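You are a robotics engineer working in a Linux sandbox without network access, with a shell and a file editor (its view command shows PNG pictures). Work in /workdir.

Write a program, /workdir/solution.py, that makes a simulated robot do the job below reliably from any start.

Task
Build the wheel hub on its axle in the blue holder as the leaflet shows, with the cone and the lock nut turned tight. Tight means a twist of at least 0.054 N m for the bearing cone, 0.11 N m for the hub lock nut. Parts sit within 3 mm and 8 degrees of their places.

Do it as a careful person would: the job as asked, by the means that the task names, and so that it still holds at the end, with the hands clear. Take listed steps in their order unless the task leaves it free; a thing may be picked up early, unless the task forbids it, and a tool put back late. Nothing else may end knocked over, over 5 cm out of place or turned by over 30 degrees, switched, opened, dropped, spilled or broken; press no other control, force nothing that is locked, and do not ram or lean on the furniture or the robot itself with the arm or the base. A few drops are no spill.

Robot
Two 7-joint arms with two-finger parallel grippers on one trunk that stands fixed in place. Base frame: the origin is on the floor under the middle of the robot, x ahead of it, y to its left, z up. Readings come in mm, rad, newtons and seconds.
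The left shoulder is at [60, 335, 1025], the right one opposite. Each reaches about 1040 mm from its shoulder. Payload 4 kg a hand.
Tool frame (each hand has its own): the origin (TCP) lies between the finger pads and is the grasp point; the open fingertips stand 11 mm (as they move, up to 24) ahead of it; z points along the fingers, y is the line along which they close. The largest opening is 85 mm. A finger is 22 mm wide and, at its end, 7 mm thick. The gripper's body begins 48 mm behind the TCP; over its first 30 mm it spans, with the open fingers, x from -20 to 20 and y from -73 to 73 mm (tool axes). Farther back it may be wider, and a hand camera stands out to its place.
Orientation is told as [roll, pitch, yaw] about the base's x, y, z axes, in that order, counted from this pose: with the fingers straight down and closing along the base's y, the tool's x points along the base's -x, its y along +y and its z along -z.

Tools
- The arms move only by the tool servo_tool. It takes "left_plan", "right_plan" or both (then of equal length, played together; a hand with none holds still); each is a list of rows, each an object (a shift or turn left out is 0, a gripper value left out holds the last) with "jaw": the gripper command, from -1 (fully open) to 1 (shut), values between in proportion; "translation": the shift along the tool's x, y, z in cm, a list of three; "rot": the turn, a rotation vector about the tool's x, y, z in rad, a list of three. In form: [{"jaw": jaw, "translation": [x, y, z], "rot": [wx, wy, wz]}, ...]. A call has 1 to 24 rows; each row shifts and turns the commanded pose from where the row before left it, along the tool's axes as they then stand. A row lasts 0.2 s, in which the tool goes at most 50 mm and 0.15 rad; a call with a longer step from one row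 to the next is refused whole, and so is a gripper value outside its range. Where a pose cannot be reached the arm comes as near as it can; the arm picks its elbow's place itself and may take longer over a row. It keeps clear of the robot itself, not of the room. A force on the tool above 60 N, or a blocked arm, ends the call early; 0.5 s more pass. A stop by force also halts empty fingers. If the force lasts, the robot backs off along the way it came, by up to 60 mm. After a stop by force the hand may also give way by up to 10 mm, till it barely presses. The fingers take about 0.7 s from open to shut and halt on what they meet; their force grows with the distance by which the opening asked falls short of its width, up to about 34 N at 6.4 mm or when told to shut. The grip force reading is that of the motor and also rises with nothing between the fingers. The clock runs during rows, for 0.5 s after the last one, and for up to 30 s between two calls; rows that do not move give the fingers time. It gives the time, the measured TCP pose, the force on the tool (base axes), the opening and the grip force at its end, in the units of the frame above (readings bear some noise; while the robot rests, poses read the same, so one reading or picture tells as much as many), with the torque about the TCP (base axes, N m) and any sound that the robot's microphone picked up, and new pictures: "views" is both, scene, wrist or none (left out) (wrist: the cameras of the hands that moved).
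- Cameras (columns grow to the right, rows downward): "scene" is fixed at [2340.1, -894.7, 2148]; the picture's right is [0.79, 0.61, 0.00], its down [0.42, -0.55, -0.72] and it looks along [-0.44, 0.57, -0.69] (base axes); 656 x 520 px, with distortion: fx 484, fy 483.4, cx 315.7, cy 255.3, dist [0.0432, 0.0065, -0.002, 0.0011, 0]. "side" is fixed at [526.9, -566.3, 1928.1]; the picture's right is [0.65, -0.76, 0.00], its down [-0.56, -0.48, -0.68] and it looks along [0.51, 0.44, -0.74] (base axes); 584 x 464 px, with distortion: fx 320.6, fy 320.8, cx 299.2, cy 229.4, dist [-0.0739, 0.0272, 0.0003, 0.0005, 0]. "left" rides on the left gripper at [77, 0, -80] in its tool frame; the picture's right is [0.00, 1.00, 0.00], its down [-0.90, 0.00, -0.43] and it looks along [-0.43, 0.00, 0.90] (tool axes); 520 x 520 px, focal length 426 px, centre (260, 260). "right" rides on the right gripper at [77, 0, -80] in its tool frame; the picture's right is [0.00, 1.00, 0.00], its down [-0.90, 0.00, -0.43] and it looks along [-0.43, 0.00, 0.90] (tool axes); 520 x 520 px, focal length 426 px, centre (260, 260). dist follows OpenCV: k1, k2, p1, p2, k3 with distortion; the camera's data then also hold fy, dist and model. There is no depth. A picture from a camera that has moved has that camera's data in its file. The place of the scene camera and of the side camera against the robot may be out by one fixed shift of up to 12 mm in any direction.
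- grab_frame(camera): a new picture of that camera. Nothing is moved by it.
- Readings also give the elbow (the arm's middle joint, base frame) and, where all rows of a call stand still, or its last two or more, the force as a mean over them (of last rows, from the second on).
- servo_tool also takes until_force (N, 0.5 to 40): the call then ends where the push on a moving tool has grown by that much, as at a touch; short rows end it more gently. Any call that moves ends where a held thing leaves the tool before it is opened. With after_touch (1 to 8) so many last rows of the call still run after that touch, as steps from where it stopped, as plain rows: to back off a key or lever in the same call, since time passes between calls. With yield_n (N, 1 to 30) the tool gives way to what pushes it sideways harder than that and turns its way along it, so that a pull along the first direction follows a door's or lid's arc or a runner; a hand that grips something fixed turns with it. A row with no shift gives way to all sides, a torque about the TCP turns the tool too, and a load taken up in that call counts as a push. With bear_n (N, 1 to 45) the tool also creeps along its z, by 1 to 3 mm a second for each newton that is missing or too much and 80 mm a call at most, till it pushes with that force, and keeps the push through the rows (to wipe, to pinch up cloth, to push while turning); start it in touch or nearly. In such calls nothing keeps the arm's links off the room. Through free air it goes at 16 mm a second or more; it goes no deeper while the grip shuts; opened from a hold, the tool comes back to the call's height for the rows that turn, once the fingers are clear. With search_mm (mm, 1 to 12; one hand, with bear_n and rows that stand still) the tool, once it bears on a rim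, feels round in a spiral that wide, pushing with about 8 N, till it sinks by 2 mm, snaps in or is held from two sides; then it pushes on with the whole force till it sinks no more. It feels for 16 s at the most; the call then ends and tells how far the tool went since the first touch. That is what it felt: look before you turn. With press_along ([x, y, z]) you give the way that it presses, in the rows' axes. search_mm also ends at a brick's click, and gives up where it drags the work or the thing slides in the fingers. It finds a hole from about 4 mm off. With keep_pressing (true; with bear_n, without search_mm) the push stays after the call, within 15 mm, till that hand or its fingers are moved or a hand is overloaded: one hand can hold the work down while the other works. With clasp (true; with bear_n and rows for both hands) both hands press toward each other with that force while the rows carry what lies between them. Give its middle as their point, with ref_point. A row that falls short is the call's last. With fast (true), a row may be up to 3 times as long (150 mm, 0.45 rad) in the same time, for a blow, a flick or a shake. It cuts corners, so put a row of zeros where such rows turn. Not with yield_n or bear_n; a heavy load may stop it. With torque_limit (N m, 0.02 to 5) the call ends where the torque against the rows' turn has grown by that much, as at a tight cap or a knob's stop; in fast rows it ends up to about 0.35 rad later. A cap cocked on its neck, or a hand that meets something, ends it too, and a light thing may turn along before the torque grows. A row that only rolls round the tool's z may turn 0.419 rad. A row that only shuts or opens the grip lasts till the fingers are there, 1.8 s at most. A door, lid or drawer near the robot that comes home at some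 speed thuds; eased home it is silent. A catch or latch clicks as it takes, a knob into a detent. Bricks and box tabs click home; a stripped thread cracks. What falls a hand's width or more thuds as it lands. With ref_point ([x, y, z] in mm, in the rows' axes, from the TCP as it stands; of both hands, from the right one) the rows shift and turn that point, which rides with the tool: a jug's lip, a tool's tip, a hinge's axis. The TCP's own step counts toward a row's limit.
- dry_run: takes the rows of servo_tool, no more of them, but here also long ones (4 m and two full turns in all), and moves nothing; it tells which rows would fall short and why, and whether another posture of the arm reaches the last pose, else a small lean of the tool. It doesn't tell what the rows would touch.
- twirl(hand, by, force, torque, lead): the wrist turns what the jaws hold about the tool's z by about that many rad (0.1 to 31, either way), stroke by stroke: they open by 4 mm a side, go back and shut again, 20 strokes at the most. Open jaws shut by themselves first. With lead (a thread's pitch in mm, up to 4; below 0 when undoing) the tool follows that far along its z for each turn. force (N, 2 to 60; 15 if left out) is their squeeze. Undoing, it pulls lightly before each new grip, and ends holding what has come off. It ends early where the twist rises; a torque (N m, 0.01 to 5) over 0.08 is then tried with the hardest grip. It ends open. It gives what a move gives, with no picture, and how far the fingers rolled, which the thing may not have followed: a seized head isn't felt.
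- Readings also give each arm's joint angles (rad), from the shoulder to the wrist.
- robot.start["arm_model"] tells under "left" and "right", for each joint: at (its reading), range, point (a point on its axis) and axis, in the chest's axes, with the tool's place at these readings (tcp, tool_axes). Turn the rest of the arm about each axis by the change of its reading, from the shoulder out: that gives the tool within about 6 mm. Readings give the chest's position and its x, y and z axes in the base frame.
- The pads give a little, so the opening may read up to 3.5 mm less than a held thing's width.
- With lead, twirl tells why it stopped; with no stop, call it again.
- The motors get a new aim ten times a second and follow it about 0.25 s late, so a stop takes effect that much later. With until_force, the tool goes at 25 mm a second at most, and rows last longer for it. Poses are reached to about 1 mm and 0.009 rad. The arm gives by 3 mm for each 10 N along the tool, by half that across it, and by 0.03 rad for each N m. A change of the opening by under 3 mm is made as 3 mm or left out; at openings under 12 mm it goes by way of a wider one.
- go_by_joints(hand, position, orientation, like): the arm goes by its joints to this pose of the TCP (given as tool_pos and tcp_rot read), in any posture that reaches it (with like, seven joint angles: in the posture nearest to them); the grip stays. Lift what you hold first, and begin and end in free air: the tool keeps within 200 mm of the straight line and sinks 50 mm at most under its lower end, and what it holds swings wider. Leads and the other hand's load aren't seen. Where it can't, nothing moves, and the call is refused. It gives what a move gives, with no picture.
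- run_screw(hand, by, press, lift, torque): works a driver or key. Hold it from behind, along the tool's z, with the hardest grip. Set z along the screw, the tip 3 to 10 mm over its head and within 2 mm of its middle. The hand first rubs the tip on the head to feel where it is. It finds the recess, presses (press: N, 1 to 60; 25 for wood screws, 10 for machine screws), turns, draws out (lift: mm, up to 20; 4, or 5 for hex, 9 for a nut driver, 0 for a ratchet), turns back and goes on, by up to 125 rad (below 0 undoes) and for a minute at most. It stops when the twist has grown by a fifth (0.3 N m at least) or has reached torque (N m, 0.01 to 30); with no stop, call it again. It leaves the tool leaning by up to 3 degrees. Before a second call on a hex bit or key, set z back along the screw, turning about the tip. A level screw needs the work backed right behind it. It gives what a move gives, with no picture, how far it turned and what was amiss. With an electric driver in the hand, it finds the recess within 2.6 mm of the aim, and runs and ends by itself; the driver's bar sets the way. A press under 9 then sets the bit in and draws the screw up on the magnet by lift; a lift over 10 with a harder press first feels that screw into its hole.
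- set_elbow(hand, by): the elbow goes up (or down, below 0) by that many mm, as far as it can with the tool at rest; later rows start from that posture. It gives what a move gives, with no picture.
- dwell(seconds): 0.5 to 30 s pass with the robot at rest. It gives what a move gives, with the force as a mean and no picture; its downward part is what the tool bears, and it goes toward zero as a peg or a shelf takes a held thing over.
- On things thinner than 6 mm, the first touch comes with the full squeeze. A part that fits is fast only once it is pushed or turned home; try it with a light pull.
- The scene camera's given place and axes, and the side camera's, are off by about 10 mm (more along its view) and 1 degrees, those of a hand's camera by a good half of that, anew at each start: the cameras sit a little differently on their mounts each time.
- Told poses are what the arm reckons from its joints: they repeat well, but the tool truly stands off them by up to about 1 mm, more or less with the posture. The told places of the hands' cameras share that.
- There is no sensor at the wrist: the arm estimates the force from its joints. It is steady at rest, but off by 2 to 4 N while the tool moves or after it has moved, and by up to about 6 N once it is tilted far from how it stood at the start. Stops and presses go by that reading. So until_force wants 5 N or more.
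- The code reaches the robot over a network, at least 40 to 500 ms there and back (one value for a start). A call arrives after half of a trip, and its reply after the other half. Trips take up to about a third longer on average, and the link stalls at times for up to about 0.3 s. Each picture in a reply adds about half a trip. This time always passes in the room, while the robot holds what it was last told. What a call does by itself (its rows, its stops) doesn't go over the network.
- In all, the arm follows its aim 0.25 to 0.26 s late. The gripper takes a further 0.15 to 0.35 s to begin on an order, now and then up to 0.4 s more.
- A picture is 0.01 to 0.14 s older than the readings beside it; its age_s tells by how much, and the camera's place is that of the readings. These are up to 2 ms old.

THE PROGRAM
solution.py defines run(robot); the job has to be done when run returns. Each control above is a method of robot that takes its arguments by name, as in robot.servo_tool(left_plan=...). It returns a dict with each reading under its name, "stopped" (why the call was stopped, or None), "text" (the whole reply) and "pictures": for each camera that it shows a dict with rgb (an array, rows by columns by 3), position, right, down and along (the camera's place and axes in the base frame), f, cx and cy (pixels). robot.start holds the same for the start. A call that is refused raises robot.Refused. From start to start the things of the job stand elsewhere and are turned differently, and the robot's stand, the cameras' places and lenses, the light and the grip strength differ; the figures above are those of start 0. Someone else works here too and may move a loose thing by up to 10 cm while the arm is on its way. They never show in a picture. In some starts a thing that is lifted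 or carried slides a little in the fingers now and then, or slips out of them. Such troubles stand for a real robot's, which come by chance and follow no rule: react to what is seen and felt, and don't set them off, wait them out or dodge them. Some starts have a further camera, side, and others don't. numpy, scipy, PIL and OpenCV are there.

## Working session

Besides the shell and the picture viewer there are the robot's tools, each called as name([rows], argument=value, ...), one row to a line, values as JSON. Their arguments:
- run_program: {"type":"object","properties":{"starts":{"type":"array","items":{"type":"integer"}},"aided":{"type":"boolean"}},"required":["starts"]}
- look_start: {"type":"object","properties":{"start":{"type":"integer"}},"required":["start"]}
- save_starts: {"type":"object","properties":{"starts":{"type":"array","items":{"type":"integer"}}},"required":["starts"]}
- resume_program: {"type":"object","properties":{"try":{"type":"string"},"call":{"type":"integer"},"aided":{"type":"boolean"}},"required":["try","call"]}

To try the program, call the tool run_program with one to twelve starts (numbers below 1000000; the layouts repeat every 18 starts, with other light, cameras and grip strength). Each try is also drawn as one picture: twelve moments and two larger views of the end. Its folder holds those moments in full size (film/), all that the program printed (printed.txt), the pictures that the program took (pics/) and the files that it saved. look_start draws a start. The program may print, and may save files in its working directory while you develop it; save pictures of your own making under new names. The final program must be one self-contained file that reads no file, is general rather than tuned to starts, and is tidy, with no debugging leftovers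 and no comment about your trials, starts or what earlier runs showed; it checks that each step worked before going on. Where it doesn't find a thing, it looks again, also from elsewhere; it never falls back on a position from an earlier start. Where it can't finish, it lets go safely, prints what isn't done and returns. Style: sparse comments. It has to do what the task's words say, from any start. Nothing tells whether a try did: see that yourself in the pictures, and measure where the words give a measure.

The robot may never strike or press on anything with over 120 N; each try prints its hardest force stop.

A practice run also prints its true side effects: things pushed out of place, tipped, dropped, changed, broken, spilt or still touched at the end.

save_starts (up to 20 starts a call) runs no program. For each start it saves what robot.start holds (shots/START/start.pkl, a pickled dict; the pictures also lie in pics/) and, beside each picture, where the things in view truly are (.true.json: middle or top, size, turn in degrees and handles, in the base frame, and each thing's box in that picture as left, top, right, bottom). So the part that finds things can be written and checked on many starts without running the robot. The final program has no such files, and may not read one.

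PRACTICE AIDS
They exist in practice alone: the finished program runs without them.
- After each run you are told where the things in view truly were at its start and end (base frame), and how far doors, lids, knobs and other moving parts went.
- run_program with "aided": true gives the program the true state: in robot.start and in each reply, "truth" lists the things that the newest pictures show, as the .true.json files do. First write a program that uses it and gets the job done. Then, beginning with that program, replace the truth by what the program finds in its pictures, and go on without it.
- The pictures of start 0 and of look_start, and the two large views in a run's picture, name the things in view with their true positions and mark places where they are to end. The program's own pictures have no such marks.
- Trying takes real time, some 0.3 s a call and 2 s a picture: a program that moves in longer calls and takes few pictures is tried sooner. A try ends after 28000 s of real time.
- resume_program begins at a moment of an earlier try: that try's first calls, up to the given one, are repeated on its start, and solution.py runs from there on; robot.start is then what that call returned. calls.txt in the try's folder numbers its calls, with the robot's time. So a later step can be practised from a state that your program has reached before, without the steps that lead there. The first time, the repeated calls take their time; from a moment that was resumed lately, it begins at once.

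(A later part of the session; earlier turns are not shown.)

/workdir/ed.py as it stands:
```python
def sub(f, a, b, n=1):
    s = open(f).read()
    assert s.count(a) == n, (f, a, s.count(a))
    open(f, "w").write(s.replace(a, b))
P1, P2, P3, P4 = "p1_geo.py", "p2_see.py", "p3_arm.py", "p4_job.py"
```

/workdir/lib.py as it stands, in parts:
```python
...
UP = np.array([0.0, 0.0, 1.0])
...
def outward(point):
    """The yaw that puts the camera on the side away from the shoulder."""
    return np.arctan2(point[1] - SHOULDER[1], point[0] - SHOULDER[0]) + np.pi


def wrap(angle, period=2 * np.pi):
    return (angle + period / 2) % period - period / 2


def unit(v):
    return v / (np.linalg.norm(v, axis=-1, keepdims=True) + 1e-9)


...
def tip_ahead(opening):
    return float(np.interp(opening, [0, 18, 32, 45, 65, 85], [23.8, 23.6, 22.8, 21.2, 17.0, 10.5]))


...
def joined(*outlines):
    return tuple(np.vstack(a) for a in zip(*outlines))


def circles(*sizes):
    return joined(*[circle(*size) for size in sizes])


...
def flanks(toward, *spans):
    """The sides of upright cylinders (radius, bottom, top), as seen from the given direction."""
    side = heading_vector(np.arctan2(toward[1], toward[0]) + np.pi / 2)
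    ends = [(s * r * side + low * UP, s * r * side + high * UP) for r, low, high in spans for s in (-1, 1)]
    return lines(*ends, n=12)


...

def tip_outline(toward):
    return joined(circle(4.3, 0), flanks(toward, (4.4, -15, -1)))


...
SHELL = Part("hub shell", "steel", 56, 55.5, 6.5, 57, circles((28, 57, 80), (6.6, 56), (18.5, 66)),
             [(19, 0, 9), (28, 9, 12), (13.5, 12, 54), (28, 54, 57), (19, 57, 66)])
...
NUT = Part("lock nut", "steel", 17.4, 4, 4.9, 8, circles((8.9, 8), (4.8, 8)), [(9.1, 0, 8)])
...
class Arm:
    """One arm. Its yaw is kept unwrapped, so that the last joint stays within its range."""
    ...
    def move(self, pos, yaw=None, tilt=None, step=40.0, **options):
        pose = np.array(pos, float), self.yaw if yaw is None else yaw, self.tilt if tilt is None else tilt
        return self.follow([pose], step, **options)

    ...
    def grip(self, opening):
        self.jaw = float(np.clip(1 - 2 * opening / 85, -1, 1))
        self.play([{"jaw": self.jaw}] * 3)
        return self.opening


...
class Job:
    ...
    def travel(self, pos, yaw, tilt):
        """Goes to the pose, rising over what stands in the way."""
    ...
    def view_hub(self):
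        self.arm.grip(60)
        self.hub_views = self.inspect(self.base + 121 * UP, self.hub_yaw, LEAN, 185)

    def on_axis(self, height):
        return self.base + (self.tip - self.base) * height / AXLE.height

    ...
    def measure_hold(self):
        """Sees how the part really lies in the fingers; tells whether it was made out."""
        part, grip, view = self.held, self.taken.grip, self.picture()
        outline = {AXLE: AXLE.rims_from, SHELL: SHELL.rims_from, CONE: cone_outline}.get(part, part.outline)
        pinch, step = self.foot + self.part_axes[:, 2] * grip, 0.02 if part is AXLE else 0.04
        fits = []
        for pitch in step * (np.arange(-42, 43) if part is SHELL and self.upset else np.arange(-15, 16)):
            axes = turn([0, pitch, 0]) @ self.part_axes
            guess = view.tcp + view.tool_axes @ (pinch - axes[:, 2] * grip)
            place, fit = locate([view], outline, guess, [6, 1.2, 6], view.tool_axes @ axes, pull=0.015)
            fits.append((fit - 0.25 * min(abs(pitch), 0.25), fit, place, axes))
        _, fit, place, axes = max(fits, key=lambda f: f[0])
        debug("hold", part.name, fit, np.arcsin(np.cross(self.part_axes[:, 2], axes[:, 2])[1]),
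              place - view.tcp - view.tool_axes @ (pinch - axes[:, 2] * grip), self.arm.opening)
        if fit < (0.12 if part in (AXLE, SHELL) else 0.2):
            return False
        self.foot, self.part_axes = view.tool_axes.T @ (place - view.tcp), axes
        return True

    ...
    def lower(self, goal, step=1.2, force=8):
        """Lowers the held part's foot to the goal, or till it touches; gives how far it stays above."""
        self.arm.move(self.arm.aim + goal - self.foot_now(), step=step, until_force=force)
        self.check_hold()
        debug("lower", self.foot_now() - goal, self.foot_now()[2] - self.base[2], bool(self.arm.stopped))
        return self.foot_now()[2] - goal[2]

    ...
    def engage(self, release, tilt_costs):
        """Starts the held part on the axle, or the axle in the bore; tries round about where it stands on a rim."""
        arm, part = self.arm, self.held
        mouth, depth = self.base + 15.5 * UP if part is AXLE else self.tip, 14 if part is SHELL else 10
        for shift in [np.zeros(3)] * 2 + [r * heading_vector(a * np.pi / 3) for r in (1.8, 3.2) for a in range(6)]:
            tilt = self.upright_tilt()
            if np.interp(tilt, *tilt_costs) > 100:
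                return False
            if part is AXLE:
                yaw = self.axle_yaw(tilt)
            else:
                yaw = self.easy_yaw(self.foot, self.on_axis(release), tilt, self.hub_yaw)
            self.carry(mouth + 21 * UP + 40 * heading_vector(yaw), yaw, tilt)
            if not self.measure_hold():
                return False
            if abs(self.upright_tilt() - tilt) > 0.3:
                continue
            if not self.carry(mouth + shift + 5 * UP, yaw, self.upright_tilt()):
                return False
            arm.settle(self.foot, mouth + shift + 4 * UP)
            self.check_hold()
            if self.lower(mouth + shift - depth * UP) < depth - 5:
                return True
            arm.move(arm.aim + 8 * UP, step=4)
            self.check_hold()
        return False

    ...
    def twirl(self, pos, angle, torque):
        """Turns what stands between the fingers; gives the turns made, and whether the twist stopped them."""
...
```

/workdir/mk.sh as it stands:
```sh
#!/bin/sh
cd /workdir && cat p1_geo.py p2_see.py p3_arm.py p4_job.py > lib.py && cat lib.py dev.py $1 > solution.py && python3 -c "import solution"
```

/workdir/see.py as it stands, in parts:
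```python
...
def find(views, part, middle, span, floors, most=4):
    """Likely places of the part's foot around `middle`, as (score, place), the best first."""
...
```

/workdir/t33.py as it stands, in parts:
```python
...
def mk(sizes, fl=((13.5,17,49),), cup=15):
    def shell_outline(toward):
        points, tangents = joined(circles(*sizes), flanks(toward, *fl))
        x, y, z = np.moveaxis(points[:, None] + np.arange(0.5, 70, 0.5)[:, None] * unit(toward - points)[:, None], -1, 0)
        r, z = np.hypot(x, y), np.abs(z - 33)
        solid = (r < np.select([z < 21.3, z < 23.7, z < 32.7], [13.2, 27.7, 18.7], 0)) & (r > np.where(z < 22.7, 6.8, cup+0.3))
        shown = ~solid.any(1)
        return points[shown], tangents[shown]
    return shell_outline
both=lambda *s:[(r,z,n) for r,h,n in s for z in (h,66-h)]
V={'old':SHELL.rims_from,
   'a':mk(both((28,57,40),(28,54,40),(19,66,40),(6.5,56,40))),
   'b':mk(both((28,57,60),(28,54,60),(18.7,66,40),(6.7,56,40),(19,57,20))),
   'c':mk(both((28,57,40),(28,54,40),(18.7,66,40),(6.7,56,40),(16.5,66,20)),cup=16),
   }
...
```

```bash
cd /workdir && for s in 6022 6027 6031; do cat runs/047_start$s/printed.txt | grep twist; done; cat > t36.py <<'E'
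import glob,re,numpy as np
for f in sorted(glob.glob('runs/0[2-4]*/log.txt')+glob.glob('runs/02*/printed.txt')):
    t=open(f).read()
    i=t.rfind('hold lock nut')
    if i<0: continue
    t0,t=t[:i],t[i:]
    nut=[(int(m[1]),eval(m[2])[2],float(m[3])) for m in re.finditer(r"\[(\d+) \d+s\]    T hub lock nut (\[.*?\]) (\S+)",t)]
    ax=[float(m[1]) for m in re.finditer(r"T hub axle \[.*?\] (\S+)",t0)][-1:],[float(m[1]) for m in re.finditer(r"T hub axle \[.*?\] (\S+)",t)][:2]
    tw=re.findall(r"twirl \[.*?\] \S+ \S+ (.*) (\S+)\n",t)
    a=[n for n in nut if n[1] in (908,909,910)]; b=[n for n in nut if n[1] in (902,903,904)]
    if a and b: print(f[5:19], 'turned', (a[-1][2]-b[0][2])%360, ax, [(x[:8],r) for x,r in tw if x!='None' or r!='6.283'],len(tw))
E
python3 t36.py
```

```text
bearing cone twist/part turned/axle turned: -0.080/-1/0 -0.100/0/0 -0.010/0/1 0.030/1/1 0.030/1/1 -0.120/1/2 -0.110/1/2 -0.110/2/2 -0.110/2/2 -0.010/2/2 0.030/2/3 0.040/3/3 0.100/3/4 0.080/3/4 0.090/3/4 0.080/3/4
hub lock nut twist/part turned/axle turned: 0.020/-1/0 -0.070/0/0 -0.020/1/1 -0.050/1/1 0.010/2/1 0.050/2/2 0.210/3/2
bearing cone twist/part turned/axle turned: 0.010/0/-1 0.040/0/0 0.100/1/0 0.170/1/1 0.140/2/1 0.140/2/2 0.100/3/2 0.160/3/2 0.220/3/3
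hub lock nut twist/part turned/axle turned: 0.070/1/1 0.120/1/2 0.050/2/2 0.100/3/3 0.120/3/3 0.100/4/3 0.150/5/3 0.140/5/4 0.140/6/4 0.200/7/4 0.290/9/4
bearing cone twist/part turned/axle turned: -0.020/0/0 -0.060/0/0 -0.040/1/1 0.020/2/2 0.080/2/2 0.150/3/3 0.170/4/3 0.170/4/4 0.290/4/4
hub lock nut twist/part turned/axle turned: -0.010/0/0 0.170/1/1 0.170/1/1 0.160/2/1 0.120/2/2 0.100/3/2 0.100/3/2 0.150/4/3 0.160/4/3 0.140/5/3 0.180/7/4 0.130/8/4 0.160/9/4 0.230/10/4
022_start3/pri turned 10.0 ([-90.0], [-95.0]) [("None ['f", "4']"), ("None ['f", "4']"), ("None ['f", "4']"), ("None ['f", "4']"), ("None ['f", "4']"), ('the twis', "4']"), ('the twis', "2']")] 7
023_start1/pri turned 17.0 ([-45.0], []) [("None ['f", "3']"), ("None ['f", "3']"), ("None ['f", "3']"), ("None ['f", "3']"), ("None ['f", "3']"), ("None ['f", "3']"), ('the twis', "2']"), ('the twis', "2']")] 8
023_start12/pr turned 10.0 ([-95.0], []) [("None ['f", "4']"), ("None ['f", "4']"), ("None ['f", "4']"), ("None ['f", "4']"), ("None ['f", "4']"), ('the twis', "4']"), ('the twis', "2']")] 7
023_start16/pr turned 31.0 ([-90.0], []) [("None ['f", "4']"), ("None ['f", "4']"), ("None ['f", "4']"), ("None ['f", "4']"), ("None ['f", "4']"), ("None ['f", "4']"), ('the twis', "2']"), ('the twis', "2']")] 8
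024_start100/p turned 13.0 ([-90.0], []) [('the twis', '5.533'), ('the twis', '0.716')] 7
024_start101/p turned 15.0 ([-150.0], [-153.0]) [('the twis', '5.533'), ('the twis', '0.035')] 7
024_start102/p turned 7.0 ([-89.0], []) [('the twis', '5.411'), ('the twis', '0.035')] 7
024_start105/p turned 23.0 ([-45.0], []) [('the twis', '0.489'), ('the twis', '0.035')] 8
024_start107/p turned 14.0 ([-90.0], [-94.0]) [('the twis', '5.533'), ('the twis', '0.035')] 7
024_start108/p turned 29.0 ([-94.0], []) [('the twis', '0.314'), ('the twis', '0.035')] 8
024_start110/p turned 10.0 ([-151.0], []) [('the twis', '5.533'), ('the twis', '0.646')] 7
024_start112/p turned 14.0 ([-150.0], []) [('the twis', '5.533'), ('the twis', '0.035')] 7
024_start14/pr turned 20.0 ([-48.0], []) [('the twis', '0.489'), ('the twis', '0.035')] 8
027_start13/pr turned 38.0 ([-49.0], []) [('the twis', '0.75'), ('the twis', '0.035')] 8
027_start14/pr turned 29.0 ([-50.0], []) [('the twis', '0.681'), ('the twis', '0.035')] 8
027_start5/pri turned 31.0 ([-150.0], []) [('the twis', '0.297'), ('the twis', '0.035')] 8
027_start7/pri turned 35.0 ([-45.0], [-49.0]) [('the twis', '0.75'), ('the twis', '0.035')] 8
028_start15/pr turned 15.0 ([-45.0], []) [('the twis', '5.829'), ('the twis', '0.035')] 7
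028_start4/pri turned 16.0 ([-148.0], []) [('it turns', '5.411'), ('the twis', '0.541'), ('the twis', '0.052')] 8
028_start6/pri turned 8.0 ([-90.0], [-94.0]) [('the twis', '5.533'), ('the twis', '0.628')] 7
033_start3007/ turned 18.0 ([-45.0], []) [('the twis', '0.489'), ('the twis', '0.052')] 8
033_start3014/ turned 18.0 ([-91.0], [-95.0]) [('the twis', '4.992'), ('the twis', '0.035')] 7
033_start3020/ turned 40.0 ([-45.0], []) [('the twis', '0.925'), ('the twis', '0.035')] 8
033_start3023/ turned 31.0 ([-150.0], []) [('the twis', '0.297'), ('the twis', '0.035')] 8
034_start4013/ turned 15.0 ([-91.0], []) [('the twis', '5.533'), ('the twis', '0.733')] 7
040_start5005/ turned 34.0 ([-49.0], [-48.0]) [('the twis', '0.803'), ('the twis', '0.035')] 8
040_start5016/ turned 17.0 ([-89.0], [-95.0]) [('the twis', '4.992'), ('the twis', '0.314')] 7
040_start5031/ turned 27.0 ([-90.0], [-94.0]) [('the twis', '0.663'), ('the twis', '0.035')] 8
040_start5049/ turned 26.0 ([-91.0], []) [('the twis', '0.663'), ('the twis', '0.035')] 8
040_start5065/ turned 32.0 ([-45.0], []) [('the twis', '0.75'), ('the twis', '0.035')] 8
040_start5073/ turned 31.0 ([-45.0], [-49.0]) [('the twis', '0.663'), ('the twis', '0.035')] 8
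040_start5075/ turned 29.0 ([-90.0], []) [('the twis', '0.314'), ('the twis', '0.052')] 8
040_start5085/ turned 21.0 ([-95.0], []) [('the twis', '0.035'), ('the twis', '0.035')] 8
047_start6022/ turned 21.0 ([-90.0], []) [('it turns', '5.411'), ('the twis', '0.75'), ('the twis', '0.035')] 8
047_start6027/ turned 29.0 ([-51.0], [-48.0, -50.0]) [('the twis', '0.663'), ('the twis', '0.035')] 8
047_start6031/ turned 17.0 ([-45.0], [-50.0, -51.0]) [('the twis', '0.489'), ('the twis', '0.035')] 8
```

```bash
cd /workdir && mkdir -p old/v43 && cp p?_*.py old/v43/ && cat > e6.py <<'E'
from ed import *
sub(P2, '''def tip_outline(toward):''', '''def shell_outline(toward):
    """The edges that an eye near by can see. The bore begins at the bottom of each cup."""
    rims = (28, 57, 60), (28, 54, 60), (18.7, 66, 40), (19, 57, 20), (6.7, 56, 40)
    points, tangents = joined(circles(*rims, *[(r, 66 - z, n) for r, z, n in rims]), flanks(toward, (13.5, 17, 49)))
    x, y, z = np.moveaxis(points + np.arange(0.5, 70, 0.5)[:, None, None] * unit(toward - points), -1, 0)
    r, z = np.hypot(x, y), np.abs(z - 33)
    solid = (r < np.select([z < 21.3, z < 23.7, z < 32.7], [13.2, 27.7, 18.7])) & (r > np.where(z < 22.7, 6.8, 15.3))
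    return points[~solid.any(0)], tangents[~solid.any(0)]


def tip_outline(toward):''')
sub(P4, "SHELL: SHELL.rims_from,", "SHELL: shell_outline,")
sub(P4, "14 if part is SHELL else 10", "25 if part is SHELL else 10")
sub(P4, "if self.lower(mouth + shift - depth * UP) < depth - 5:", "if self.lower(mouth + shift - depth * UP) < 3:")
E
python3 e6.py && cat > x_cal.py <<'E'

_screw = Job.screw_down
def screw_down(self, part, start):
    if part is not NUT: return _screw(self, part, start)
    arm, seat = self.arm, start - 6
    last = {}
    def yaws():
        t = self.robot.grab_frame(camera="left")["truth"]; t = t["things"] if isinstance(t, dict) else t
        last.update({x["name"]: x["yaw"] for x in t})
        return last.get("hub lock nut", np.nan), last.get("hub axle", np.nan), last.get("bearing cone", np.nan)
    pos = self.on_axis(seat + part.height - 5.5) + tip_ahead(part.width) * UP
    arm.grip(part.width + 12)
    self.travel(pos + 35 * UP, outward(pos), 0.0)
    y0 = np.array(yaws())
    for i in range(5): self.twirl(pos, 2 * np.pi, 0.18)
    print("5 turns", wrap(y0 - yaws(), 360))
    self.twirl(pos, 4.2, 0.18)
    print("5.67 turns", wrap(y0 - yaws(), 360))
    for torque in (0.03, 0.06, 0.09, 0.11, 0.13, 0.15, 0.18, 0.18, 0.2, 0.2, 0.22, 0.22, 0.25, 0.28, 0.32, 0.4):
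        turns, _ = self.twirl(pos, 3.0, torque); why = arm.stopped
        print(torque, wrap(y0 - yaws(), 360), round(turns * 360), why)
    arm.move(arm.aim + 40 * UP, step=15); self.view_hub()
    return True
Job.screw_down = screw_down
_n = Arm.note
def note(self, reply):
    _n(self, reply)
    if "heard" in reply.get("text", ""): print([l for l in reply["text"].split("\n") if "heard" in l])
Arm.note = note
E
./mk.sh x_cal.py && python3 - <<'E'
import sys; sys.argv=['x']
from ld import *
import t33
for t in ([30,5,150.],[90,0,20.],[-60,10,120.]):
    a=shell_outline(np.array(t)); b=t33.V['b'](np.array(t)); print(len(a[0]),len(b[0]),np.allclose(np.sort(a[0],0),np.sort(b[0],0)))
E
```

```text
197 197 True
204 204 True
218 218 True
```

run_program(starts=[6018,6032,6033,6034,6035,6036], aided=true)

```text
start 6018: the program ran to its end; ended at 1171 s after 417 calls; force stops 0; side effects: none; picture: runs/048_start6018/film.png
truly, at the start (base frame, mm): hub axle middle [572.0, 273.0, 833.0], turned -75.0 degrees; dust ring middle [660.0, -66.0, 770.0], turned -112.0 degrees; ball cage middle [706.0, -84.0, 771.0], turned -112.0 degrees; hub shell middle [724.0, 241.0, 783.0], turned -16.0 degrees; ball cage middle [688.0, -131.0, 771.0], turned -112.0 degrees; dust ring middle [642.0, -112.0, 770.0], turned -112.0 degrees; brass spacer middle [623.0, -159.0, 770.0], turned -112.0 degrees; bearing cone middle [573.0, 146.0, 761.0], turned -121.0 degrees; hub lock nut middle [670.0, -177.0, 772.0], turned -112.0 degrees; axle block middle [572.0, 273.0, 764.0], turned -75.0 degrees; hub parts board middle [688.0, -131.0, 762.0], turned -112.0 degrees; hand brush middle [750.0, -350.0, 789.0], turned 5.0 degrees
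truly, at the end (base frame, mm): hub axle middle [666.0, 80.0, 850.0], turned -95.0 degrees; dust ring middle [666.0, 80.0, 883.0], turned -107.0 degrees; hub shell middle [666.0, 80.0, 850.0], turned -47.0 degrees; brass spacer middle [665.0, 80.0, 897.0], turned -96.0 degrees; bearing cone middle [666.0, 80.0, 883.0], turned 94.0 degrees; hub lock nut middle [666.0, 80.0, 903.0], turned 164.0 degrees; axle block middle [572.0, 273.0, 764.0], turned -75.0 degrees; hub parts board middle [688.0, -131.0, 762.0], turned -112.0 degrees
5 turns [-1.  1.  1.]
5.67 turns [-121.    1.    1.]
0.03 [-40.  -2.  -2.] 79 the twist at the wrist rose to the torque asked for
0.06 [-24.  -2.  -2.] 8 the twist at the wrist rose to the torque asked for
0.09 [-10.  -1.  -1.] 2 the twist at the wrist rose to the torque asked for
0.11 [ 2. -1. -2.] 2 the twist at the wrist rose to the torque asked for
0.13 [14.  1.  0.] 2 the twist at the wrist rose to the torque asked for
0.15 [22.  0.  0.] 2 the twist at the wrist rose to the torque asked for
0.18 [31.  1.  0.] 2 the twist at the wrist rose to the torque asked for
0.18 [39.  1.  0.] 2 the twist at the wrist rose to the torque asked for
0.2 [46.  1.  0.] 2 the twist at the wrist rose to the torque asked for
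0.2 [52.  1.  0.] 2 the twist at the wrist rose to the torque asked for
0.22 [58.  1.  0.] 2 the twist at the wrist rose to the torque asked for
0.22 [64.  1.  0.] 2 the twist at the wrist rose to the torque asked for
0.25 [71.  1.  0.] 2 the twist at the wrist rose to the torque asked for
0.28 [77.  1.  0.] 2 the twist at the wrist rose to the torque asked for
0.32 [81.  0. -1.] 1 the twist at the wrist rose to the torque asked for
0.4 [83.  1. -1.] 172 None
The hub is built, with the cone and the lock nut tight.

start 6032: the program ran to its end; ended at 1207 s after 420 calls; force stops 0; side effects: none; picture: runs/048_start6032/film.png
truly, at the start (base frame, mm): hub axle middle [598.0, 262.0, 833.0], turned -124.0 degrees; dust ring middle [633.0, -34.0, 770.0], turned -88.0 degrees; ball cage middle [683.0, -33.0, 771.0], turned -88.0 degrees; hub shell middle [769.0, 193.0, 783.0], turned 165.0 degrees; ball cage middle [684.0, -83.0, 771.0], turned -88.0 degrees; dust ring middle [634.0, -84.0, 770.0], turned -88.0 degrees; brass spacer middle [636.0, -134.0, 770.0], turned -88.0 degrees; bearing cone middle [681.0, 254.0, 761.0], turned 157.0 degrees; hub lock nut middle [686.0, -133.0, 772.0], turned -88.0 degrees; axle block middle [598.0, 262.0, 764.0], turned -124.0 degrees; hub parts board middle [684.0, -83.0, 762.0], turned -88.0 degrees
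truly, at the end (base frame, mm): hub axle middle [665.0, 130.0, 850.0], turned -147.0 degrees; dust ring middle [665.0, 129.0, 883.0], turned -68.0 degrees; hub shell middle [664.0, 130.0, 850.0], turned 140.0 degrees; brass spacer middle [665.0, 130.0, 897.0], turned -60.0 degrees; bearing cone middle [665.0, 130.0, 883.0], turned 4.0 degrees; hub lock nut middle [665.0, 130.0, 903.0], turned -130.0 degrees; axle block middle [598.0, 262.0, 764.0], turned -124.0 degrees; hub parts board middle [684.0, -83.0, 762.0], turned -88.0 degrees
5 turns [0. 1. 1.]
5.67 turns [-119.    1.    1.]
0.03 [-43.  -2.  -2.] 67 the twist at the wrist rose to the torque asked for
0.06 [-24.   0.   0.] 17 the twist at the wrist rose to the torque asked for
0.09 [-11.  -1.  -1.] 2 the twist at the wrist rose to the torque asked for
0.11 [ 0. -1. -1.] 2 the twist at the wrist rose to the torque asked for
0.13 [11. -1. -1.] 2 the twist at the wrist rose to the torque asked for
0.15 [23.  0.  1.] 3 the twist at the wrist rose to the torque asked for
0.18 [32.  1.  1.] 3 the twist at the wrist rose to the torque asked for
0.18 [40.  1.  1.] 2 the twist at the wrist rose to the torque asked for
0.2 [48.  1.  1.] 2 the twist at the wrist rose to the torque asked for
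0.2 [54.  1.  1.] 2 the twist at the wrist rose to the torque asked for
0.22 [61.  1.  1.] 2 the twist at the wrist rose to the torque asked for
0.22 [66.  1.  1.] 2 the twist at the wrist rose to the torque asked for
0.25 [72.  1.  1.] 2 the twist at the wrist rose to the torque asked for
0.28 [78.  1.  1.] 2 the twist at the wrist rose to the torque asked for
0.32 [85.  1.  1.] 2 the twist at the wrist rose to the torque asked for
0.4 [81. -7. -8.] 172 None
The hub is built, with the cone and the lock nut tight.

start 6033: the program ran to its end; ended at 1214 s after 434 calls; force stops 0; side effects: none; picture: runs/048_start6033/film.png
truly, at the start (base frame, mm): hub axle middle [586.0, 219.0, 833.0], turned -96.0 degrees; dust ring middle [618.0, -77.0, 770.0], turned -102.0 degrees; ball cage middle [667.0, -88.0, 771.0], turned -102.0 degrees; hub shell middle [563.0, 127.0, 783.0], turned 154.0 degrees; ball cage middle [656.0, -137.0, 771.0], turned -102.0 degrees; dust ring middle [607.0, -126.0, 770.0], turned -102.0 degrees; brass spacer middle [597.0, -175.0, 770.0], turned -102.0 degrees; bearing cone middle [560.0, 26.0, 761.0], turned 83.0 degrees; hub lock nut middle [646.0, -186.0, 772.0], turned -102.0 degrees; hub parts board middle [656.0, -137.0, 762.0], turned -102.0 degrees; axle block middle [586.0, 219.0, 764.0], turned -96.0 degrees; hand brush middle [750.0, -350.0, 789.0], turned 5.0 degrees
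truly, at the end (base frame, mm): hub axle middle [666.0, 80.0, 850.0], turned -95.0 degrees; dust ring middle [665.0, 80.0, 883.0], turned -109.0 degrees; hub shell middle [665.0, 79.0, 850.0], turned 162.0 degrees; brass spacer middle [666.0, 80.0, 897.0], turned -86.0 degrees; bearing cone middle [666.0, 80.0, 883.0], turned 110.0 degrees; hub lock nut middle [666.0, 80.0, 903.0], turned -178.0 degrees; axle block middle [586.0, 219.0, 764.0], turned -96.0 degrees; hub parts board middle [656.0, -137.0, 762.0], turned -102.0 degrees; leaflet middle [688.0, 522.0, 883.0], turned -77.0 degrees
5 turns [1. 0. 0.]
5.67 turns [-119.    0.    0.]
0.03 [-38.  -4.  -4.] 73 the twist at the wrist rose to the torque asked for
0.06 [-26.  -1.  -2.] 2 the twist at the wrist rose to the torque asked for
0.09 [-14.  -2.  -2.] 2 the twist at the wrist rose to the torque asked for
0.11 [-3. -1. -2.] 2 the twist at the wrist rose to the torque asked for
0.13 [ 5. -2. -2.] 2 the twist at the wrist rose to the torque asked for
0.15 [15. -2. -2.] 2 the twist at the wrist rose to the torque asked for
0.18 [25.  0.  0.] 2 the twist at the wrist rose to the torque asked for
0.18 [32.  0.  0.] 2 the twist at the wrist rose to the torque asked for
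0.2 [39.  0.  0.] 2 the twist at the wrist rose to the torque asked for
0.2 [45.  0.  0.] 2 the twist at the wrist rose to the torque asked for
0.22 [50.  0.  0.] 2 the twist at the wrist rose to the torque asked for
0.22 [51.  0.  0.] 2 the twist at the wrist rose to the torque asked for
0.25 [51.  0.  0.] 2 the twist at the wrist rose to the torque asked for
0.28 [60.  0.  0.] 47 the twist at the wrist rose to the torque asked for
0.32 [65.  0.  0.] 111 the twist at the wrist rose to the torque asked for
0.4 [65.  0.  0.] 172 None
The hub is built, with the cone and the lock nut tight.

start 6034: the program ran to its end; ended at 1295 s after 446 calls; force stops 0; side effects: none; picture: runs/048_start6034/film.png
truly, at the start (base frame, mm): hub axle middle [646.0, 279.0, 833.0], turned -125.0 degrees; dust ring middle [589.0, -28.0, 770.0], turned -78.0 degrees; ball cage middle [638.0, -18.0, 771.0], turned -78.0 degrees; hub shell middle [560.0, 166.0, 783.0], turned -10.0 degrees; ball cage middle [648.0, -67.0, 771.0], turned -78.0 degrees; dust ring middle [599.0, -77.0, 770.0], turned -78.0 degrees; brass spacer middle [610.0, -126.0, 770.0], turned -78.0 degrees; bearing cone middle [591.0, 82.0, 761.0], turned -148.0 degrees; hub lock nut middle [658.0, -116.0, 772.0], turned -78.0 degrees; axle block middle [646.0, 279.0, 764.0], turned -125.0 degrees; hub parts board middle [648.0, -67.0, 762.0], turned -78.0 degrees; hand brush middle [750.0, -300.0, 789.0], turned 5.0 degrees
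truly, at the end (base frame, mm): hub axle middle [665.0, 130.0, 850.0], turned -155.0 degrees; hub shell middle [666.0, 130.0, 850.0], turned 4.0 degrees; dust ring middle [665.0, 130.0, 883.0], turned -56.0 degrees; brass spacer middle [665.0, 130.0, 897.0], turned -64.0 degrees; bearing cone middle [665.0, 130.0, 883.0], turned 172.0 degrees; hub lock nut middle [665.0, 130.0, 903.0], turned 165.0 degrees; axle block middle [646.0, 279.0, 764.0], turned -125.0 degrees; hub parts board middle [648.0, -67.0, 762.0], turned -78.0 degrees
The lock nut was not picked up; looking again.
5 turns [-1.  2.  1.]
5.67 turns [-121.    2.    1.]
0.03 [-43.   2.   1.] 61 the twist at the wrist rose to the torque asked for
0.06 [-26.   0.  -1.] 16 the twist at the wrist rose to the torque asked for
0.09 [-12.  -1.  -2.] 9 the twist at the wrist rose to the torque asked for
0.11 [2. 1. 0.] 2 the twist at the wrist rose to the torque asked for
0.13 [12.  1.  0.] 2 the twist at the wrist rose to the torque asked for
0.15 [22.  1.  0.] 2 the twist at the wrist rose to the torque asked for
0.18 [33.  1.  0.] 2 the twist at the wrist rose to the torque asked for
0.18 [40.  2.  1.] 2 the twist at the wrist rose to the torque asked for
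0.2 [46.  2.  2.] 3 the twist at the wrist rose to the torque asked for
0.2 [54.  2.  2.] 2 the twist at the wrist rose to the torque asked for
0.22 [59.  2.  1.] 2 the twist at the wrist rose to the torque asked for
0.22 [64.  2.  1.] 2 the twist at the wrist rose to the torque asked for
0.25 [71.  2.  1.] 2 the twist at the wrist rose to the torque asked for
0.28 [77.  2.  1.] 2 the twist at the wrist rose to the torque asked for
0.32 [73. -1. -7.] 172 None
0.4 [85.  2.  1.] 172 None
The hub is built, with the cone and the lock nut tight.

start 6035: the program ran to its end; ended at 1398 s after 512 calls; force stops 0; side effects: none; picture: runs/048_start6035/film.png
truly, at the start (base frame, mm): hub axle middle [700.0, 214.0, 833.0], turned -112.0 degrees; dust ring middle [676.0, -70.0, 770.0], turned -70.0 degrees; ball cage middle [723.0, -53.0, 771.0], turned -70.0 degrees; hub shell middle [566.0, 130.0, 783.0], turned 164.0 degrees; ball cage middle [740.0, -100.0, 771.0], turned -70.0 degrees; dust ring middle [692.0, -117.0, 770.0], turned -70.0 degrees; brass spacer middle [709.0, -164.0, 770.0], turned -70.0 degrees; bearing cone middle [698.0, 79.0, 771.0], turned 30.0 degrees; hub lock nut middle [756.0, -148.0, 772.0], turned -70.0 degrees; axle block middle [700.0, 214.0, 764.0], turned -112.0 degrees; hub parts board middle [740.0, -100.0, 762.0], turned -70.0 degrees; leaflet middle [678.0, 557.0, 883.0], turned -72.0 degrees
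truly, at the end (base frame, mm): hub axle middle [666.0, 80.0, 850.0], turned -155.0 degrees; dust ring middle [666.0, 80.0, 816.0], turned -106.0 degrees; hub shell middle [666.0, 80.0, 850.0], turned 143.0 degrees; dust ring middle [666.0, 80.0, 883.0], turned -117.0 degrees; brass spacer middle [665.0, 80.0, 897.0], turned -61.0 degrees; bearing cone middle [666.0, 80.0, 883.0], turned 10.0 degrees; hub lock nut middle [666.0, 80.0, 903.0], turned -127.0 degrees; axle block middle [700.0, 214.0, 764.0], turned -112.0 degrees; hub parts board middle [738.0, -102.0, 762.0], turned -70.0 degrees
[159 286s] missed 0.0
The hub shell was not picked up; looking again.
The hub shell is not to be had where it was seen; looking again.
5 turns [0. 4. 4.]
5.67 turns [-120.    4.    4.]
0.03 [-31.   1.   0.] 72 the twist at the wrist rose to the torque asked for
0.06 [-18.   2.   1.] 2 the twist at the wrist rose to the torque asked for
0.09 [-6.  2.  2.] 2 the twist at the wrist rose to the torque asked for
0.11 [5. 2. 2.] 2 the twist at the wrist rose to the torque asked for
0.13 [16.  2.  2.] 2 the twist at the wrist rose to the torque asked for
0.15 [25.  3.  3.] 2 the twist at the wrist rose to the torque asked for
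0.18 [34.  3.  3.] 2 the twist at the wrist rose to the torque asked for
0.18 [44.  3.  3.] 2 the twist at the wrist rose to the torque asked for
0.2 [51.  4.  4.] 2 the twist at the wrist rose to the torque asked for
0.2 [58.  4.  4.] 2 the twist at the wrist rose to the torque asked for
0.22 [62.  5.  5.] 2 the twist at the wrist rose to the torque asked for
0.22 [67.  4.  4.] 2 the twist at the wrist rose to the torque asked for
0.25 [68.  4.  4.] 2 the twist at the wrist rose to the torque asked for
0.28 [70.  4.  4.] 103 the twist at the wrist rose to the torque asked for
0.32 [72.  4.  4.] 172 None
0.4 [74.  4.  4.] 172 None
The hub is built, with the cone and the lock nut tight.

start 6036: the program ran to its end; ended at 1204 s after 458 calls; force stops 0; side effects: none; picture: runs/048_start6036/film.png
truly, at the start (base frame, mm): hub axle middle [572.0, 273.0, 833.0], turned -75.0 degrees; dust ring middle [660.0, -66.0, 770.0], turned -112.0 degrees; hub shell middle [724.0, 241.0, 783.0], turned -16.0 degrees; ball cage middle [688.0, -131.0, 771.0], turned -112.0 degrees; dust ring middle [642.0, -112.0, 770.0], turned -112.0 degrees; brass spacer middle [623.0, -159.0, 770.0], turned -112.0 degrees; bearing cone middle [573.0, 146.0, 761.0], turned -121.0 degrees; hub lock nut middle [670.0, -177.0, 772.0], turned -112.0 degrees; axle block middle [572.0, 273.0, 764.0], turned -75.0 degrees; hub parts board middle [688.0, -131.0, 762.0], turned -112.0 degrees; hand brush middle [750.0, -350.0, 789.0], turned 5.0 degrees
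truly, at the end (base frame, mm): hub axle middle [666.0, 80.0, 850.0], turned -95.0 degrees; hub shell middle [667.0, 79.0, 850.0], turned -22.0 degrees; dust ring middle [666.0, 80.0, 883.0], turned -82.0 degrees; brass spacer middle [666.0, 80.0, 897.0], turned -103.0 degrees; bearing cone middle [666.0, 80.0, 883.0], turned -91.0 degrees; hub lock nut middle [666.0, 80.0, 903.0], turned 151.0 degrees; axle block middle [572.0, 273.0, 764.0], turned -75.0 degrees; hub parts board middle [688.0, -132.0, 762.0], turned -112.0 degrees
5 turns [-1.  1.  1.]
5.67 turns [-121.    1.    1.]
0.03 [-33.  -3.  -3.] 73 the twist at the wrist rose to the torque asked for
0.06 [-20.   0.   0.] 2 the twist at the wrist rose to the torque asked for
0.09 [-9. -1. -2.] 2 the twist at the wrist rose to the torque asked for
0.11 [ 2. -1. -2.] 2 the twist at the wrist rose to the torque asked for
0.13 [13.  0.  0.] 2 the twist at the wrist rose to the torque asked for
0.15 [22.  1.  1.] 2 the twist at the wrist rose to the torque asked for
0.18 [29.  1.  1.] 2 the twist at the wrist rose to the torque asked for
0.18 [36.  1.  1.] 2 the twist at the wrist rose to the torque asked for
0.2 [43.  1.  1.] 2 the twist at the wrist rose to the torque asked for
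0.2 [50.  1.  1.] 2 the twist at the wrist rose to the torque asked for
0.22 [56.  1.  1.] 2 the twist at the wrist rose to the torque asked for
0.22 [62.  1.  1.] 2 the twist at the wrist rose to the torque asked for
0.25 [70.  1.  1.] 2 the twist at the wrist rose to the torque asked for
0.28 [77.  1.  1.] 2 the twist at the wrist rose to the torque asked for
0.32 [84.  1.  1.] 2 the twist at the wrist rose to the torque asked for
0.4 [96.  1.  1.] 2 the twist at the wrist rose to the torque asked for
The hub is built, with the cone and the lock nut tight.
```

```bash
cd /workdir
cat > t37.py <<'E'
import glob,re,numpy as np
for f in sorted(glob.glob('runs/0[2-4]*/log.txt')+glob.glob('runs/02*/printed.txt')):
    t=open(f).read()
    i=t.rfind('hold bearing cone'); j=t.find('hold brass',i)
    if i<0 or j<0: continue
    t0,t=t[:i],t[i:j]
    nut=[(int(m[1]),eval(m[2])[2],float(m[3])) for m in re.finditer(r"\[(\d+) \d+s\]    T bearing cone (\[.*?\]) (\S+)",t)]
    ax=[float(m[1]) for m in re.finditer(r"T hub axle \[.*?\] (\S+)",t0)][-1:],[float(m[1]) for m in re.finditer(r"T hub axle \[.*?\] (\S+)",t)][:2]
    tw=re.findall(r"twirl \[.*?\] \S+ \S+ (.*) (\S+)\n",t)
    a=[n for n in nut if 886<=n[1]<=896]; b=[n for n in nut if n[1] in (882,883,884)]
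    if a and b: print(f[5:19], 'turned', (a[-1][2]-b[0][2]+180)%360-180, a[-1][1], ax, [(x[:8],r) for x,r in tw if x!='None' or r!='6.283'],len(tw))
E
python3 t37.py; grep "hold hub shell" -A4 runs/048*/log.txt | grep -v " T " | cut -c1-130; grep -n "lock nut" runs/048_start6034/log.txt | head -20; sed -n '/close hub shell/,/hold hub shell/p' runs/048_start6035/log.txt | grep -v cand | cut -c1-150
```

```text
022_start3/pri turned -180.0 891.0 ([-90.0], []) [("None ['f", "4']"), ("None ['f", "4']"), ("None ['f", "4']"), ("None ['f", "4']"), ('the twis', "4']"), ('the twis', "2']")] 6
023_start1/pri turned -131.0 891.0 ([-45.0], []) [("None ['f", "3']"), ("None ['f", "3']"), ("None ['f", "3']"), ("None ['f", "3']"), ('the twis', "4']"), ('the twis', "2']")] 6
023_start12/pr turned -171.0 891.0 ([-89.0], [-95.0]) [("None ['f", "4']"), ("None ['f", "4']"), ("None ['f", "4']"), ("None ['f", "4']"), ('the twis', "4']"), ('the twis', "2']")] 6
023_start16/pr turned 31.0 887.0 ([-90.0], []) [("None ['f", "4']"), ("None ['f", "4']"), ("None ['f", "4']"), ("None ['f", "4']"), ('the twis', "2']"), ('the twis', "2']")] 6
024_start100/p turned 175.0 891.0 ([-90.0], []) [('the twis', '3.089'), ('the twis', '0.209')] 6
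024_start101/p turned 18.0 887.0 ([-150.0], [-150.0]) [('the twis', '0.209'), ('the twis', '0.035')] 6
024_start102/p turned 5.0 887.0 ([-89.0], []) [('the twis', '0.035'), ('the twis', '0.035')] 6
024_start105/p turned 18.0 887.0 ([-45.0], [-45.0]) [('the twis', '0.209'), ('the twis', '0.035')] 6
024_start107/p turned 4.0 887.0 ([-90.0], []) [('the twis', '0.035'), ('the twis', '0.035')] 6
024_start108/p turned 1.0 887.0 ([-93.0], [-94.0]) [('the twis', '0.035'), ('the twis', '0.035')] 6
024_start110/p turned 17.0 887.0 ([-151.0], []) [('the twis', '0.209'), ('the twis', '0.035')] 6
024_start112/p turned 2.0 887.0 ([-150.0], [-150.0]) [('the twis', '0.035'), ('the twis', '0.035')] 6
024_start14/pr turned 18.0 887.0 ([-45.0], [-45.0]) [('the twis', '0.192'), ('the twis', '0.035')] 6
027_start13/pr turned -148.0 896.0 ([-45.0], [-49.0]) [('the twis', '3.683'), ('the twis', '0.035')] 6
027_start14/pr turned 21.0 887.0 ([-45.0], [-50.0]) [('the twis', '0.384'), ('the twis', '0.035')] 6
027_start5/pri turned 5.0 887.0 ([-150.0], []) [('the twis', '0.192'), ('the twis', '0.157')] 6
027_start7/pri turned 4.0 887.0 ([-45.0], []) [('the twis', '0.209'), ('the twis', '0.035')] 6
028_start15/pr turned -135.0 891.0 ([-45.0], []) [('the twis', '3.857'), ('the twis', '0.035')] 6
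028_start4/pri turned -172.0 890.0 ([-148.0], []) [('the twis', '3.194'), ('the twis', '0.209')] 6
028_start6/pri turned 19.0 887.0 ([-90.0], []) [('the twis', '0.209'), ('the twis', '0.035')] 6
033_start3007/ turned 3.0 887.0 ([-45.0], []) [('the twis', '0.332'), ('the twis', '0.035')] 6
033_start3014/ turned 173.0 891.0 ([-91.0], []) [('the twis', '3.316'), ('the twis', '0.157')] 6
033_start3020/ turned 4.0 887.0 ([-45.0], []) [('the twis', '0.314'), ('the twis', '0.035')] 6
033_start3022/ turned 169.0 891.0 ([-90.0], []) [('the twis', '2.374'), ('the twis', '0.14')] 6
033_start3023/ turned -14.0 890.0 ([-150.0], []) [('the twis', '6.126'), ('the twis', '0.035')] 6
034_start4000/ turned 177.0 891.0 ([-150.0], []) [('the twis', '2.985'), ('the twis', '0.157')] 6
034_start4009/ turned -148.0 891.0 ([-50.0], [-49.0]) [('the twis', '4.119'), ('the twis', '0.035')] 6
034_start4010/ turned 2.0 887.0 ([-46.0], [-45.0]) [('the twis', '0.035'), ('the twis', '0.157')] 6
034_start4013/ turned 8.0 887.0 ([-91.0], []) [('the twis', '0.209'), ('the twis', '0.035')] 6
040_start5005/ turned 18.0 887.0 ([-46.0], [-49.0]) [('the twis', '0.192'), ('the twis', '0.035')] 6
040_start5016/ turned -16.0 896.0 ([-89.0], []) [('the twis', '6.126'), ('the twis', '0.349')] 6
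040_start5031/ turned 4.0 887.0 ([-90.0], []) [('the twis', '0.209'), ('the twis', '0.401')] 6
040_start5049/ turned 3.0 887.0 ([-91.0], []) [('the twis', '0.209'), ('the twis', '0.035')] 6
040_start5065/ turned 21.0 887.0 ([-45.0], []) [('the twis', '0.209'), ('the twis', '0.052')] 6
040_start5073/ turned -133.0 891.0 ([-45.0], []) [('the twis', '4.224'), ('the twis', '0.035')] 6
040_start5075/ turned 177.0 896.0 ([-90.0], []) [('the twis', '3.089'), ('the twis', '0.052')] 7
040_start5085/ turned -8.0 891.0 ([-89.0], [-95.0]) [('the twis', '0.035'), ('the twis', '0.035')] 8
047_start6022/ turned 6.0 887.0 ([-90.0], []) [('the twis', '0.035'), ('the twis', '0.349')] 6
047_start6027/ turned -114.0 891.0 ([-45.0], [-51.0]) [('the twis', '4.014'), ('the twis', '0.035')] 6
047_start6031/ turned 18.0 887.0 ([-45.0], []) [('the twis', '0.192'), ('the twis', '0.035')] 6
048_start6018/ turned 179.0 890.0 ([-94.0], []) [('the twis', '2.985'), ('the twis', '0.157')] 6
048_start6032/ turned -180.0 891.0 ([-150.0], [-154.0]) [('the twis', '3.194'), ('the twis', '0.035')] 6
048_start6033/ turned 20.0 887.0 ([-90.0], [-90.0]) [('the twis', '0.384'), ('the twis', '0.035')] 6
048_start6034/ turned 4.0 887.0 ([-150.0], []) [('the twis', '0.035'), ('the twis', '0.052')] 6
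048_start6035/ turned 18.0 887.0 ([-151.0], [-149.0]) [('the twis', '0.192'), ('the twis', '0.052')] 6
048_start6036/ turned 3.0 887.0 ([-90.0], [-94.0]) [('the twis', '0.035'), ('the twis', '0.14')] 6
runs/048_start6018/log.txt:[125 216s] hold hub shell 0.364 0.08 [-2.4   0.26 -3.05] 54.1
runs/048_start6018/log.txt-[129 226s] lower [ 0.86 -0.9  -0.64] 120.36 False
runs/048_start6018/log.txt-[130 231s] lower [-0.16 -0.42  0.26] 51.96 False
runs/048_start6018/log.txt-[131 234s] lower [ 0.93 -0.95  3.26] 40.46 False
--
runs/048_start6032/log.txt:[125 225s] hold hub shell 0.451 0.0 [ 0.43 -0.3   0.65] 55.3
runs/048_start6032/log.txt-[129 235s] lower [0.63 0.02 0.65] 121.648 False
runs/048_start6032/log.txt-[130 240s] lower [-0.72  0.12  0.75] 52.448 False
runs/048_start6032/log.txt-[131 243s] lower [ 0.71 -0.04  3.15] 40.352 False
--
runs/048_start6033/log.txt:[129 224s] hold hub shell 0.481 0.0 [-0.92  0.01  0.5 ] 55.6
runs/048_start6033/log.txt-[135 237s] lower [0.48 0.33 1.5 ] 122.503 False
runs/048_start6033/log.txt-[136 241s] lower [ 0.21  0.57 -0.7 ] 51.001 False
runs/048_start6033/log.txt-[137 244s] lower [ 0.54 -0.48  2.9 ] 40.102 False
--
runs/048_start6034/log.txt:[133 250s] hold hub shell 0.487 0.0 [-0.8   0.28  1.05] 54.0
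runs/048_start6034/log.txt-[137 262s] lower [ 1.05 -0.36  0.25] 121.251 False
runs/048_start6034/log.txt-[138 266s] lower [ 0.44 -0.86 -0.85] 50.851 False
runs/048_start6034/log.txt-[139 269s] lower [0.37 0.28 3.55] 40.751 False
--
runs/048_start6035/log.txt:[196 354s] hold hub shell 0.492 0.0 [-0.46  0.19  0.85] 54.4
runs/048_start6035/log.txt-[202 370s] lower [-1.29 -0.1   0.75] 121.75 False
runs/048_start6035/log.txt-[203 374s] lower [-0.3  -0.05 -0.25] 51.449 False
runs/048_start6035/log.txt-[204 377s] lower [ 0.61 -0.91  3.65] 40.85 False
--
runs/048_start6036/log.txt:[139 236s] hold hub shell 0.41 0.0 [-1.44  0.07  0.55] 55.2
runs/048_start6036/log.txt-[143 246s] lower [-0.14 -0.27  0.55] 121.549 False
runs/048_start6036/log.txt-[144 251s] lower [ 0.21 -0.2  -1.15] 50.549 False
runs/048_start6036/log.txt-[145 254s] lower [ 0.72 -0.46  2.95] 40.149 False
14:[17 27s] cand lock nut [ 658.58 -116.96  768.16] 0.713 0.701 2
15:[17 27s] stock [('axle', [646.0, 279.0, 834.0]), ('dust ring', [600.0, -79.0, 767.0]), ('dust ring', [589.0, -30.0, 768.0]), ('ball cage', [648.0, -68.0, 771.0]), ('ball cage', [638.0, -19.0, 770.0]), ('hub shell', [560.0, 165.0, 783.0]), ('bearing cone', [591.0, 81.0, 761.0]), ('brass spacer', [609.0, -129.0, 765.0]), ('lock nut', [659.0, -117.0, 772.0])]
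147:[306 704s] cand lock nut [ 658.38 -117.11  767.81] 0.713 0.697 2
148:[306 704s] close lock nut [ 658.38 -117.11  771.91] True
151:[315 719s] lies lock nut 1.889 [ 658.39 -117.17  773.47] [-0.08 -0.06  1.  ]
152:[315 719s] close lock nut [ 658.24 -117.32  771.91] True
156:[322 735s]    T hub lock nut [629.0, 143.0, 947.0] -110.0 0 [943.0, 951.0]
157:[322 735s] hold lock nut 0.474 0.0 [-0.19 -0.09  0.4 ] 17.2
160:[334 757s]    T hub lock nut [665.0, 130.0, 909.0] -110.0 0 [905.0, 913.0]
163:[336 759s] seen lock nut [-0.32  0.   -1.1 ] 0.403
177:[359 945s]    T hub lock nut [666.0, 130.0, 904.0] -109.0 0 [900.0, 908.0]
180:[370 991s]    T hub lock nut [666.0, 130.0, 903.0] -67.0 0 [899.0, 907.0]
183:[376 1032s]    T hub lock nut [665.0, 130.0, 903.0] -98.0 0 [899.0, 907.0]
[151 270s] close hub shell [564.87 129.34 782.87] True
[151 270s] grip 1.309 -42.07 -0.654 0.47 [0. 0. 1.] 55.5 [-3.    0.    7.89]
[158 284s] down [-0.12  0.19  0.53] None
[159 286s] missed 0.0
[164 295s]    T hub shell [541.0, 45.0, 783.0] 161.0 0 [750.0, 816.0]
[168 300s] lies hub shell 0.156 [603.32 109.65 779.19] [-1.   -0.03 -0.09]
[168 300s] close hub shell [603.32 109.65 779.19] False
[177 317s] stock [('hub shell', [542.0, 43.0, 792.0]), ('ball cage', [738.0, -102.0, 770.0]), ('dust ring', [691.0, -119.0, 770.0]), ('bearing cone', 
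[184 332s] lies hub shell 1.343 [539.74  44.15 783.87] [-0.01  0.01  1.  ]
[184 332s] close hub shell [539.89  44.15 782.87] True
[184 332s] grip 1.047 -42.07 -0.524 0.47 [0. 0. 1.] 55.5 [-3.    0.    7.89]
[191 346s] down [0.34 0.26 0.33] None
[192 348s] took 54.4
[196 354s]    T hub shell [627.0, 95.0, 978.0] -160.0 1 [945.0, 1012.0]
[196 354s] hold hub shell 0.492 0.0 [-0.46  0.19  0.85] 54.4
```

```bash
cd /workdir && sed -n 140,160p runs/048_start6034/log.txt | cut -c1-200; sed -n 300,318p runs/048_start6034/calls.txt | cut -c1-260; head -3 runs/048_start6034/calls.txt
```

```text
[287 670s] hold brass spacer 0.774 0.0 [-0.49 -0.36  0.3 ] 17.6
[293 681s] lower [-0.21  0.73  0.72] 136.716 False
[294 684s] lower [0.16 0.64 3.03] 123.026 False
[299 693s]    T brass spacer [665.0, 130.0, 897.0] -57.0 0 [894.0, 899.0]
[301 695s] change 0.927
[301 695s] tip [  0.55  -0.15 144.9 ] 0.636
[301 695s] seen brass spacer [ 0.52  0.3  -1.85] 0.551
[306 704s] cand lock nut [ 658.38 -117.11  767.81] 0.713 0.697 2
[306 704s] close lock nut [ 658.38 -117.11  771.91] True
[306 704s] grip 0.407 -3.919 -0.204 0.47 [0. 0. 1.] 4 [-3.   -0.   18.61]
[308 709s] SHORT [-0.38  0.19 -4.16] 0.001 -0.008 [ 0.48  0.98 -0.23  1.19  0.14  0.53  0.18]
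[315 719s] lies lock nut 1.889 [ 658.39 -117.17  773.47] [-0.08 -0.06  1.  ]
[315 719s] close lock nut [ 658.24 -117.32  771.91] True
[315 719s] grip 1.688 -3.919 0.844 0.47 [0. 0. 1.] 4 [-3.    0.   18.61]
[318 726s] down [ 0.4   0.04 -0.76] None
[319 728s] took 17.2
[322 735s]    T hub lock nut [629.0, 143.0, 947.0] -110.0 0 [943.0, 951.0]
[322 735s] hold lock nut 0.474 0.0 [-0.19 -0.09  0.4 ] 17.2
[328 746s] lower [-0.1   0.02 -0.89] 135.115 False
[329 749s] lower [0.68 0.22 3.31] 128.815 False
[334 757s]    T hub lock nut [665.0, 130.0, 909.0] -110.0 0 [905.0, 913.0]
300 695.4 s servo_tool
301 695.6 s grab_frame
302 697.2 s servo_tool
303 701.8 s servo_tool
304 702.0 s grab_frame
305 704.5 s servo_tool
306 704.6 s grab_frame
307 706.6 s servo_tool
308 708.9 s servo_tool
309 710.9 s servo_tool
310 713.5 s servo_tool
311 713.6 s grab_frame
312 716.3 s servo_tool
313 716.5 s grab_frame
314 719.0 s servo_tool
315 719.2 s grab_frame
316 721.7 s servo_tool
317 723.6 s servo_tool
318 726.1 s servo_tool
1 2.3 s servo_tool
2 3.6 s servo_tool
3 5.7 s servo_tool
```

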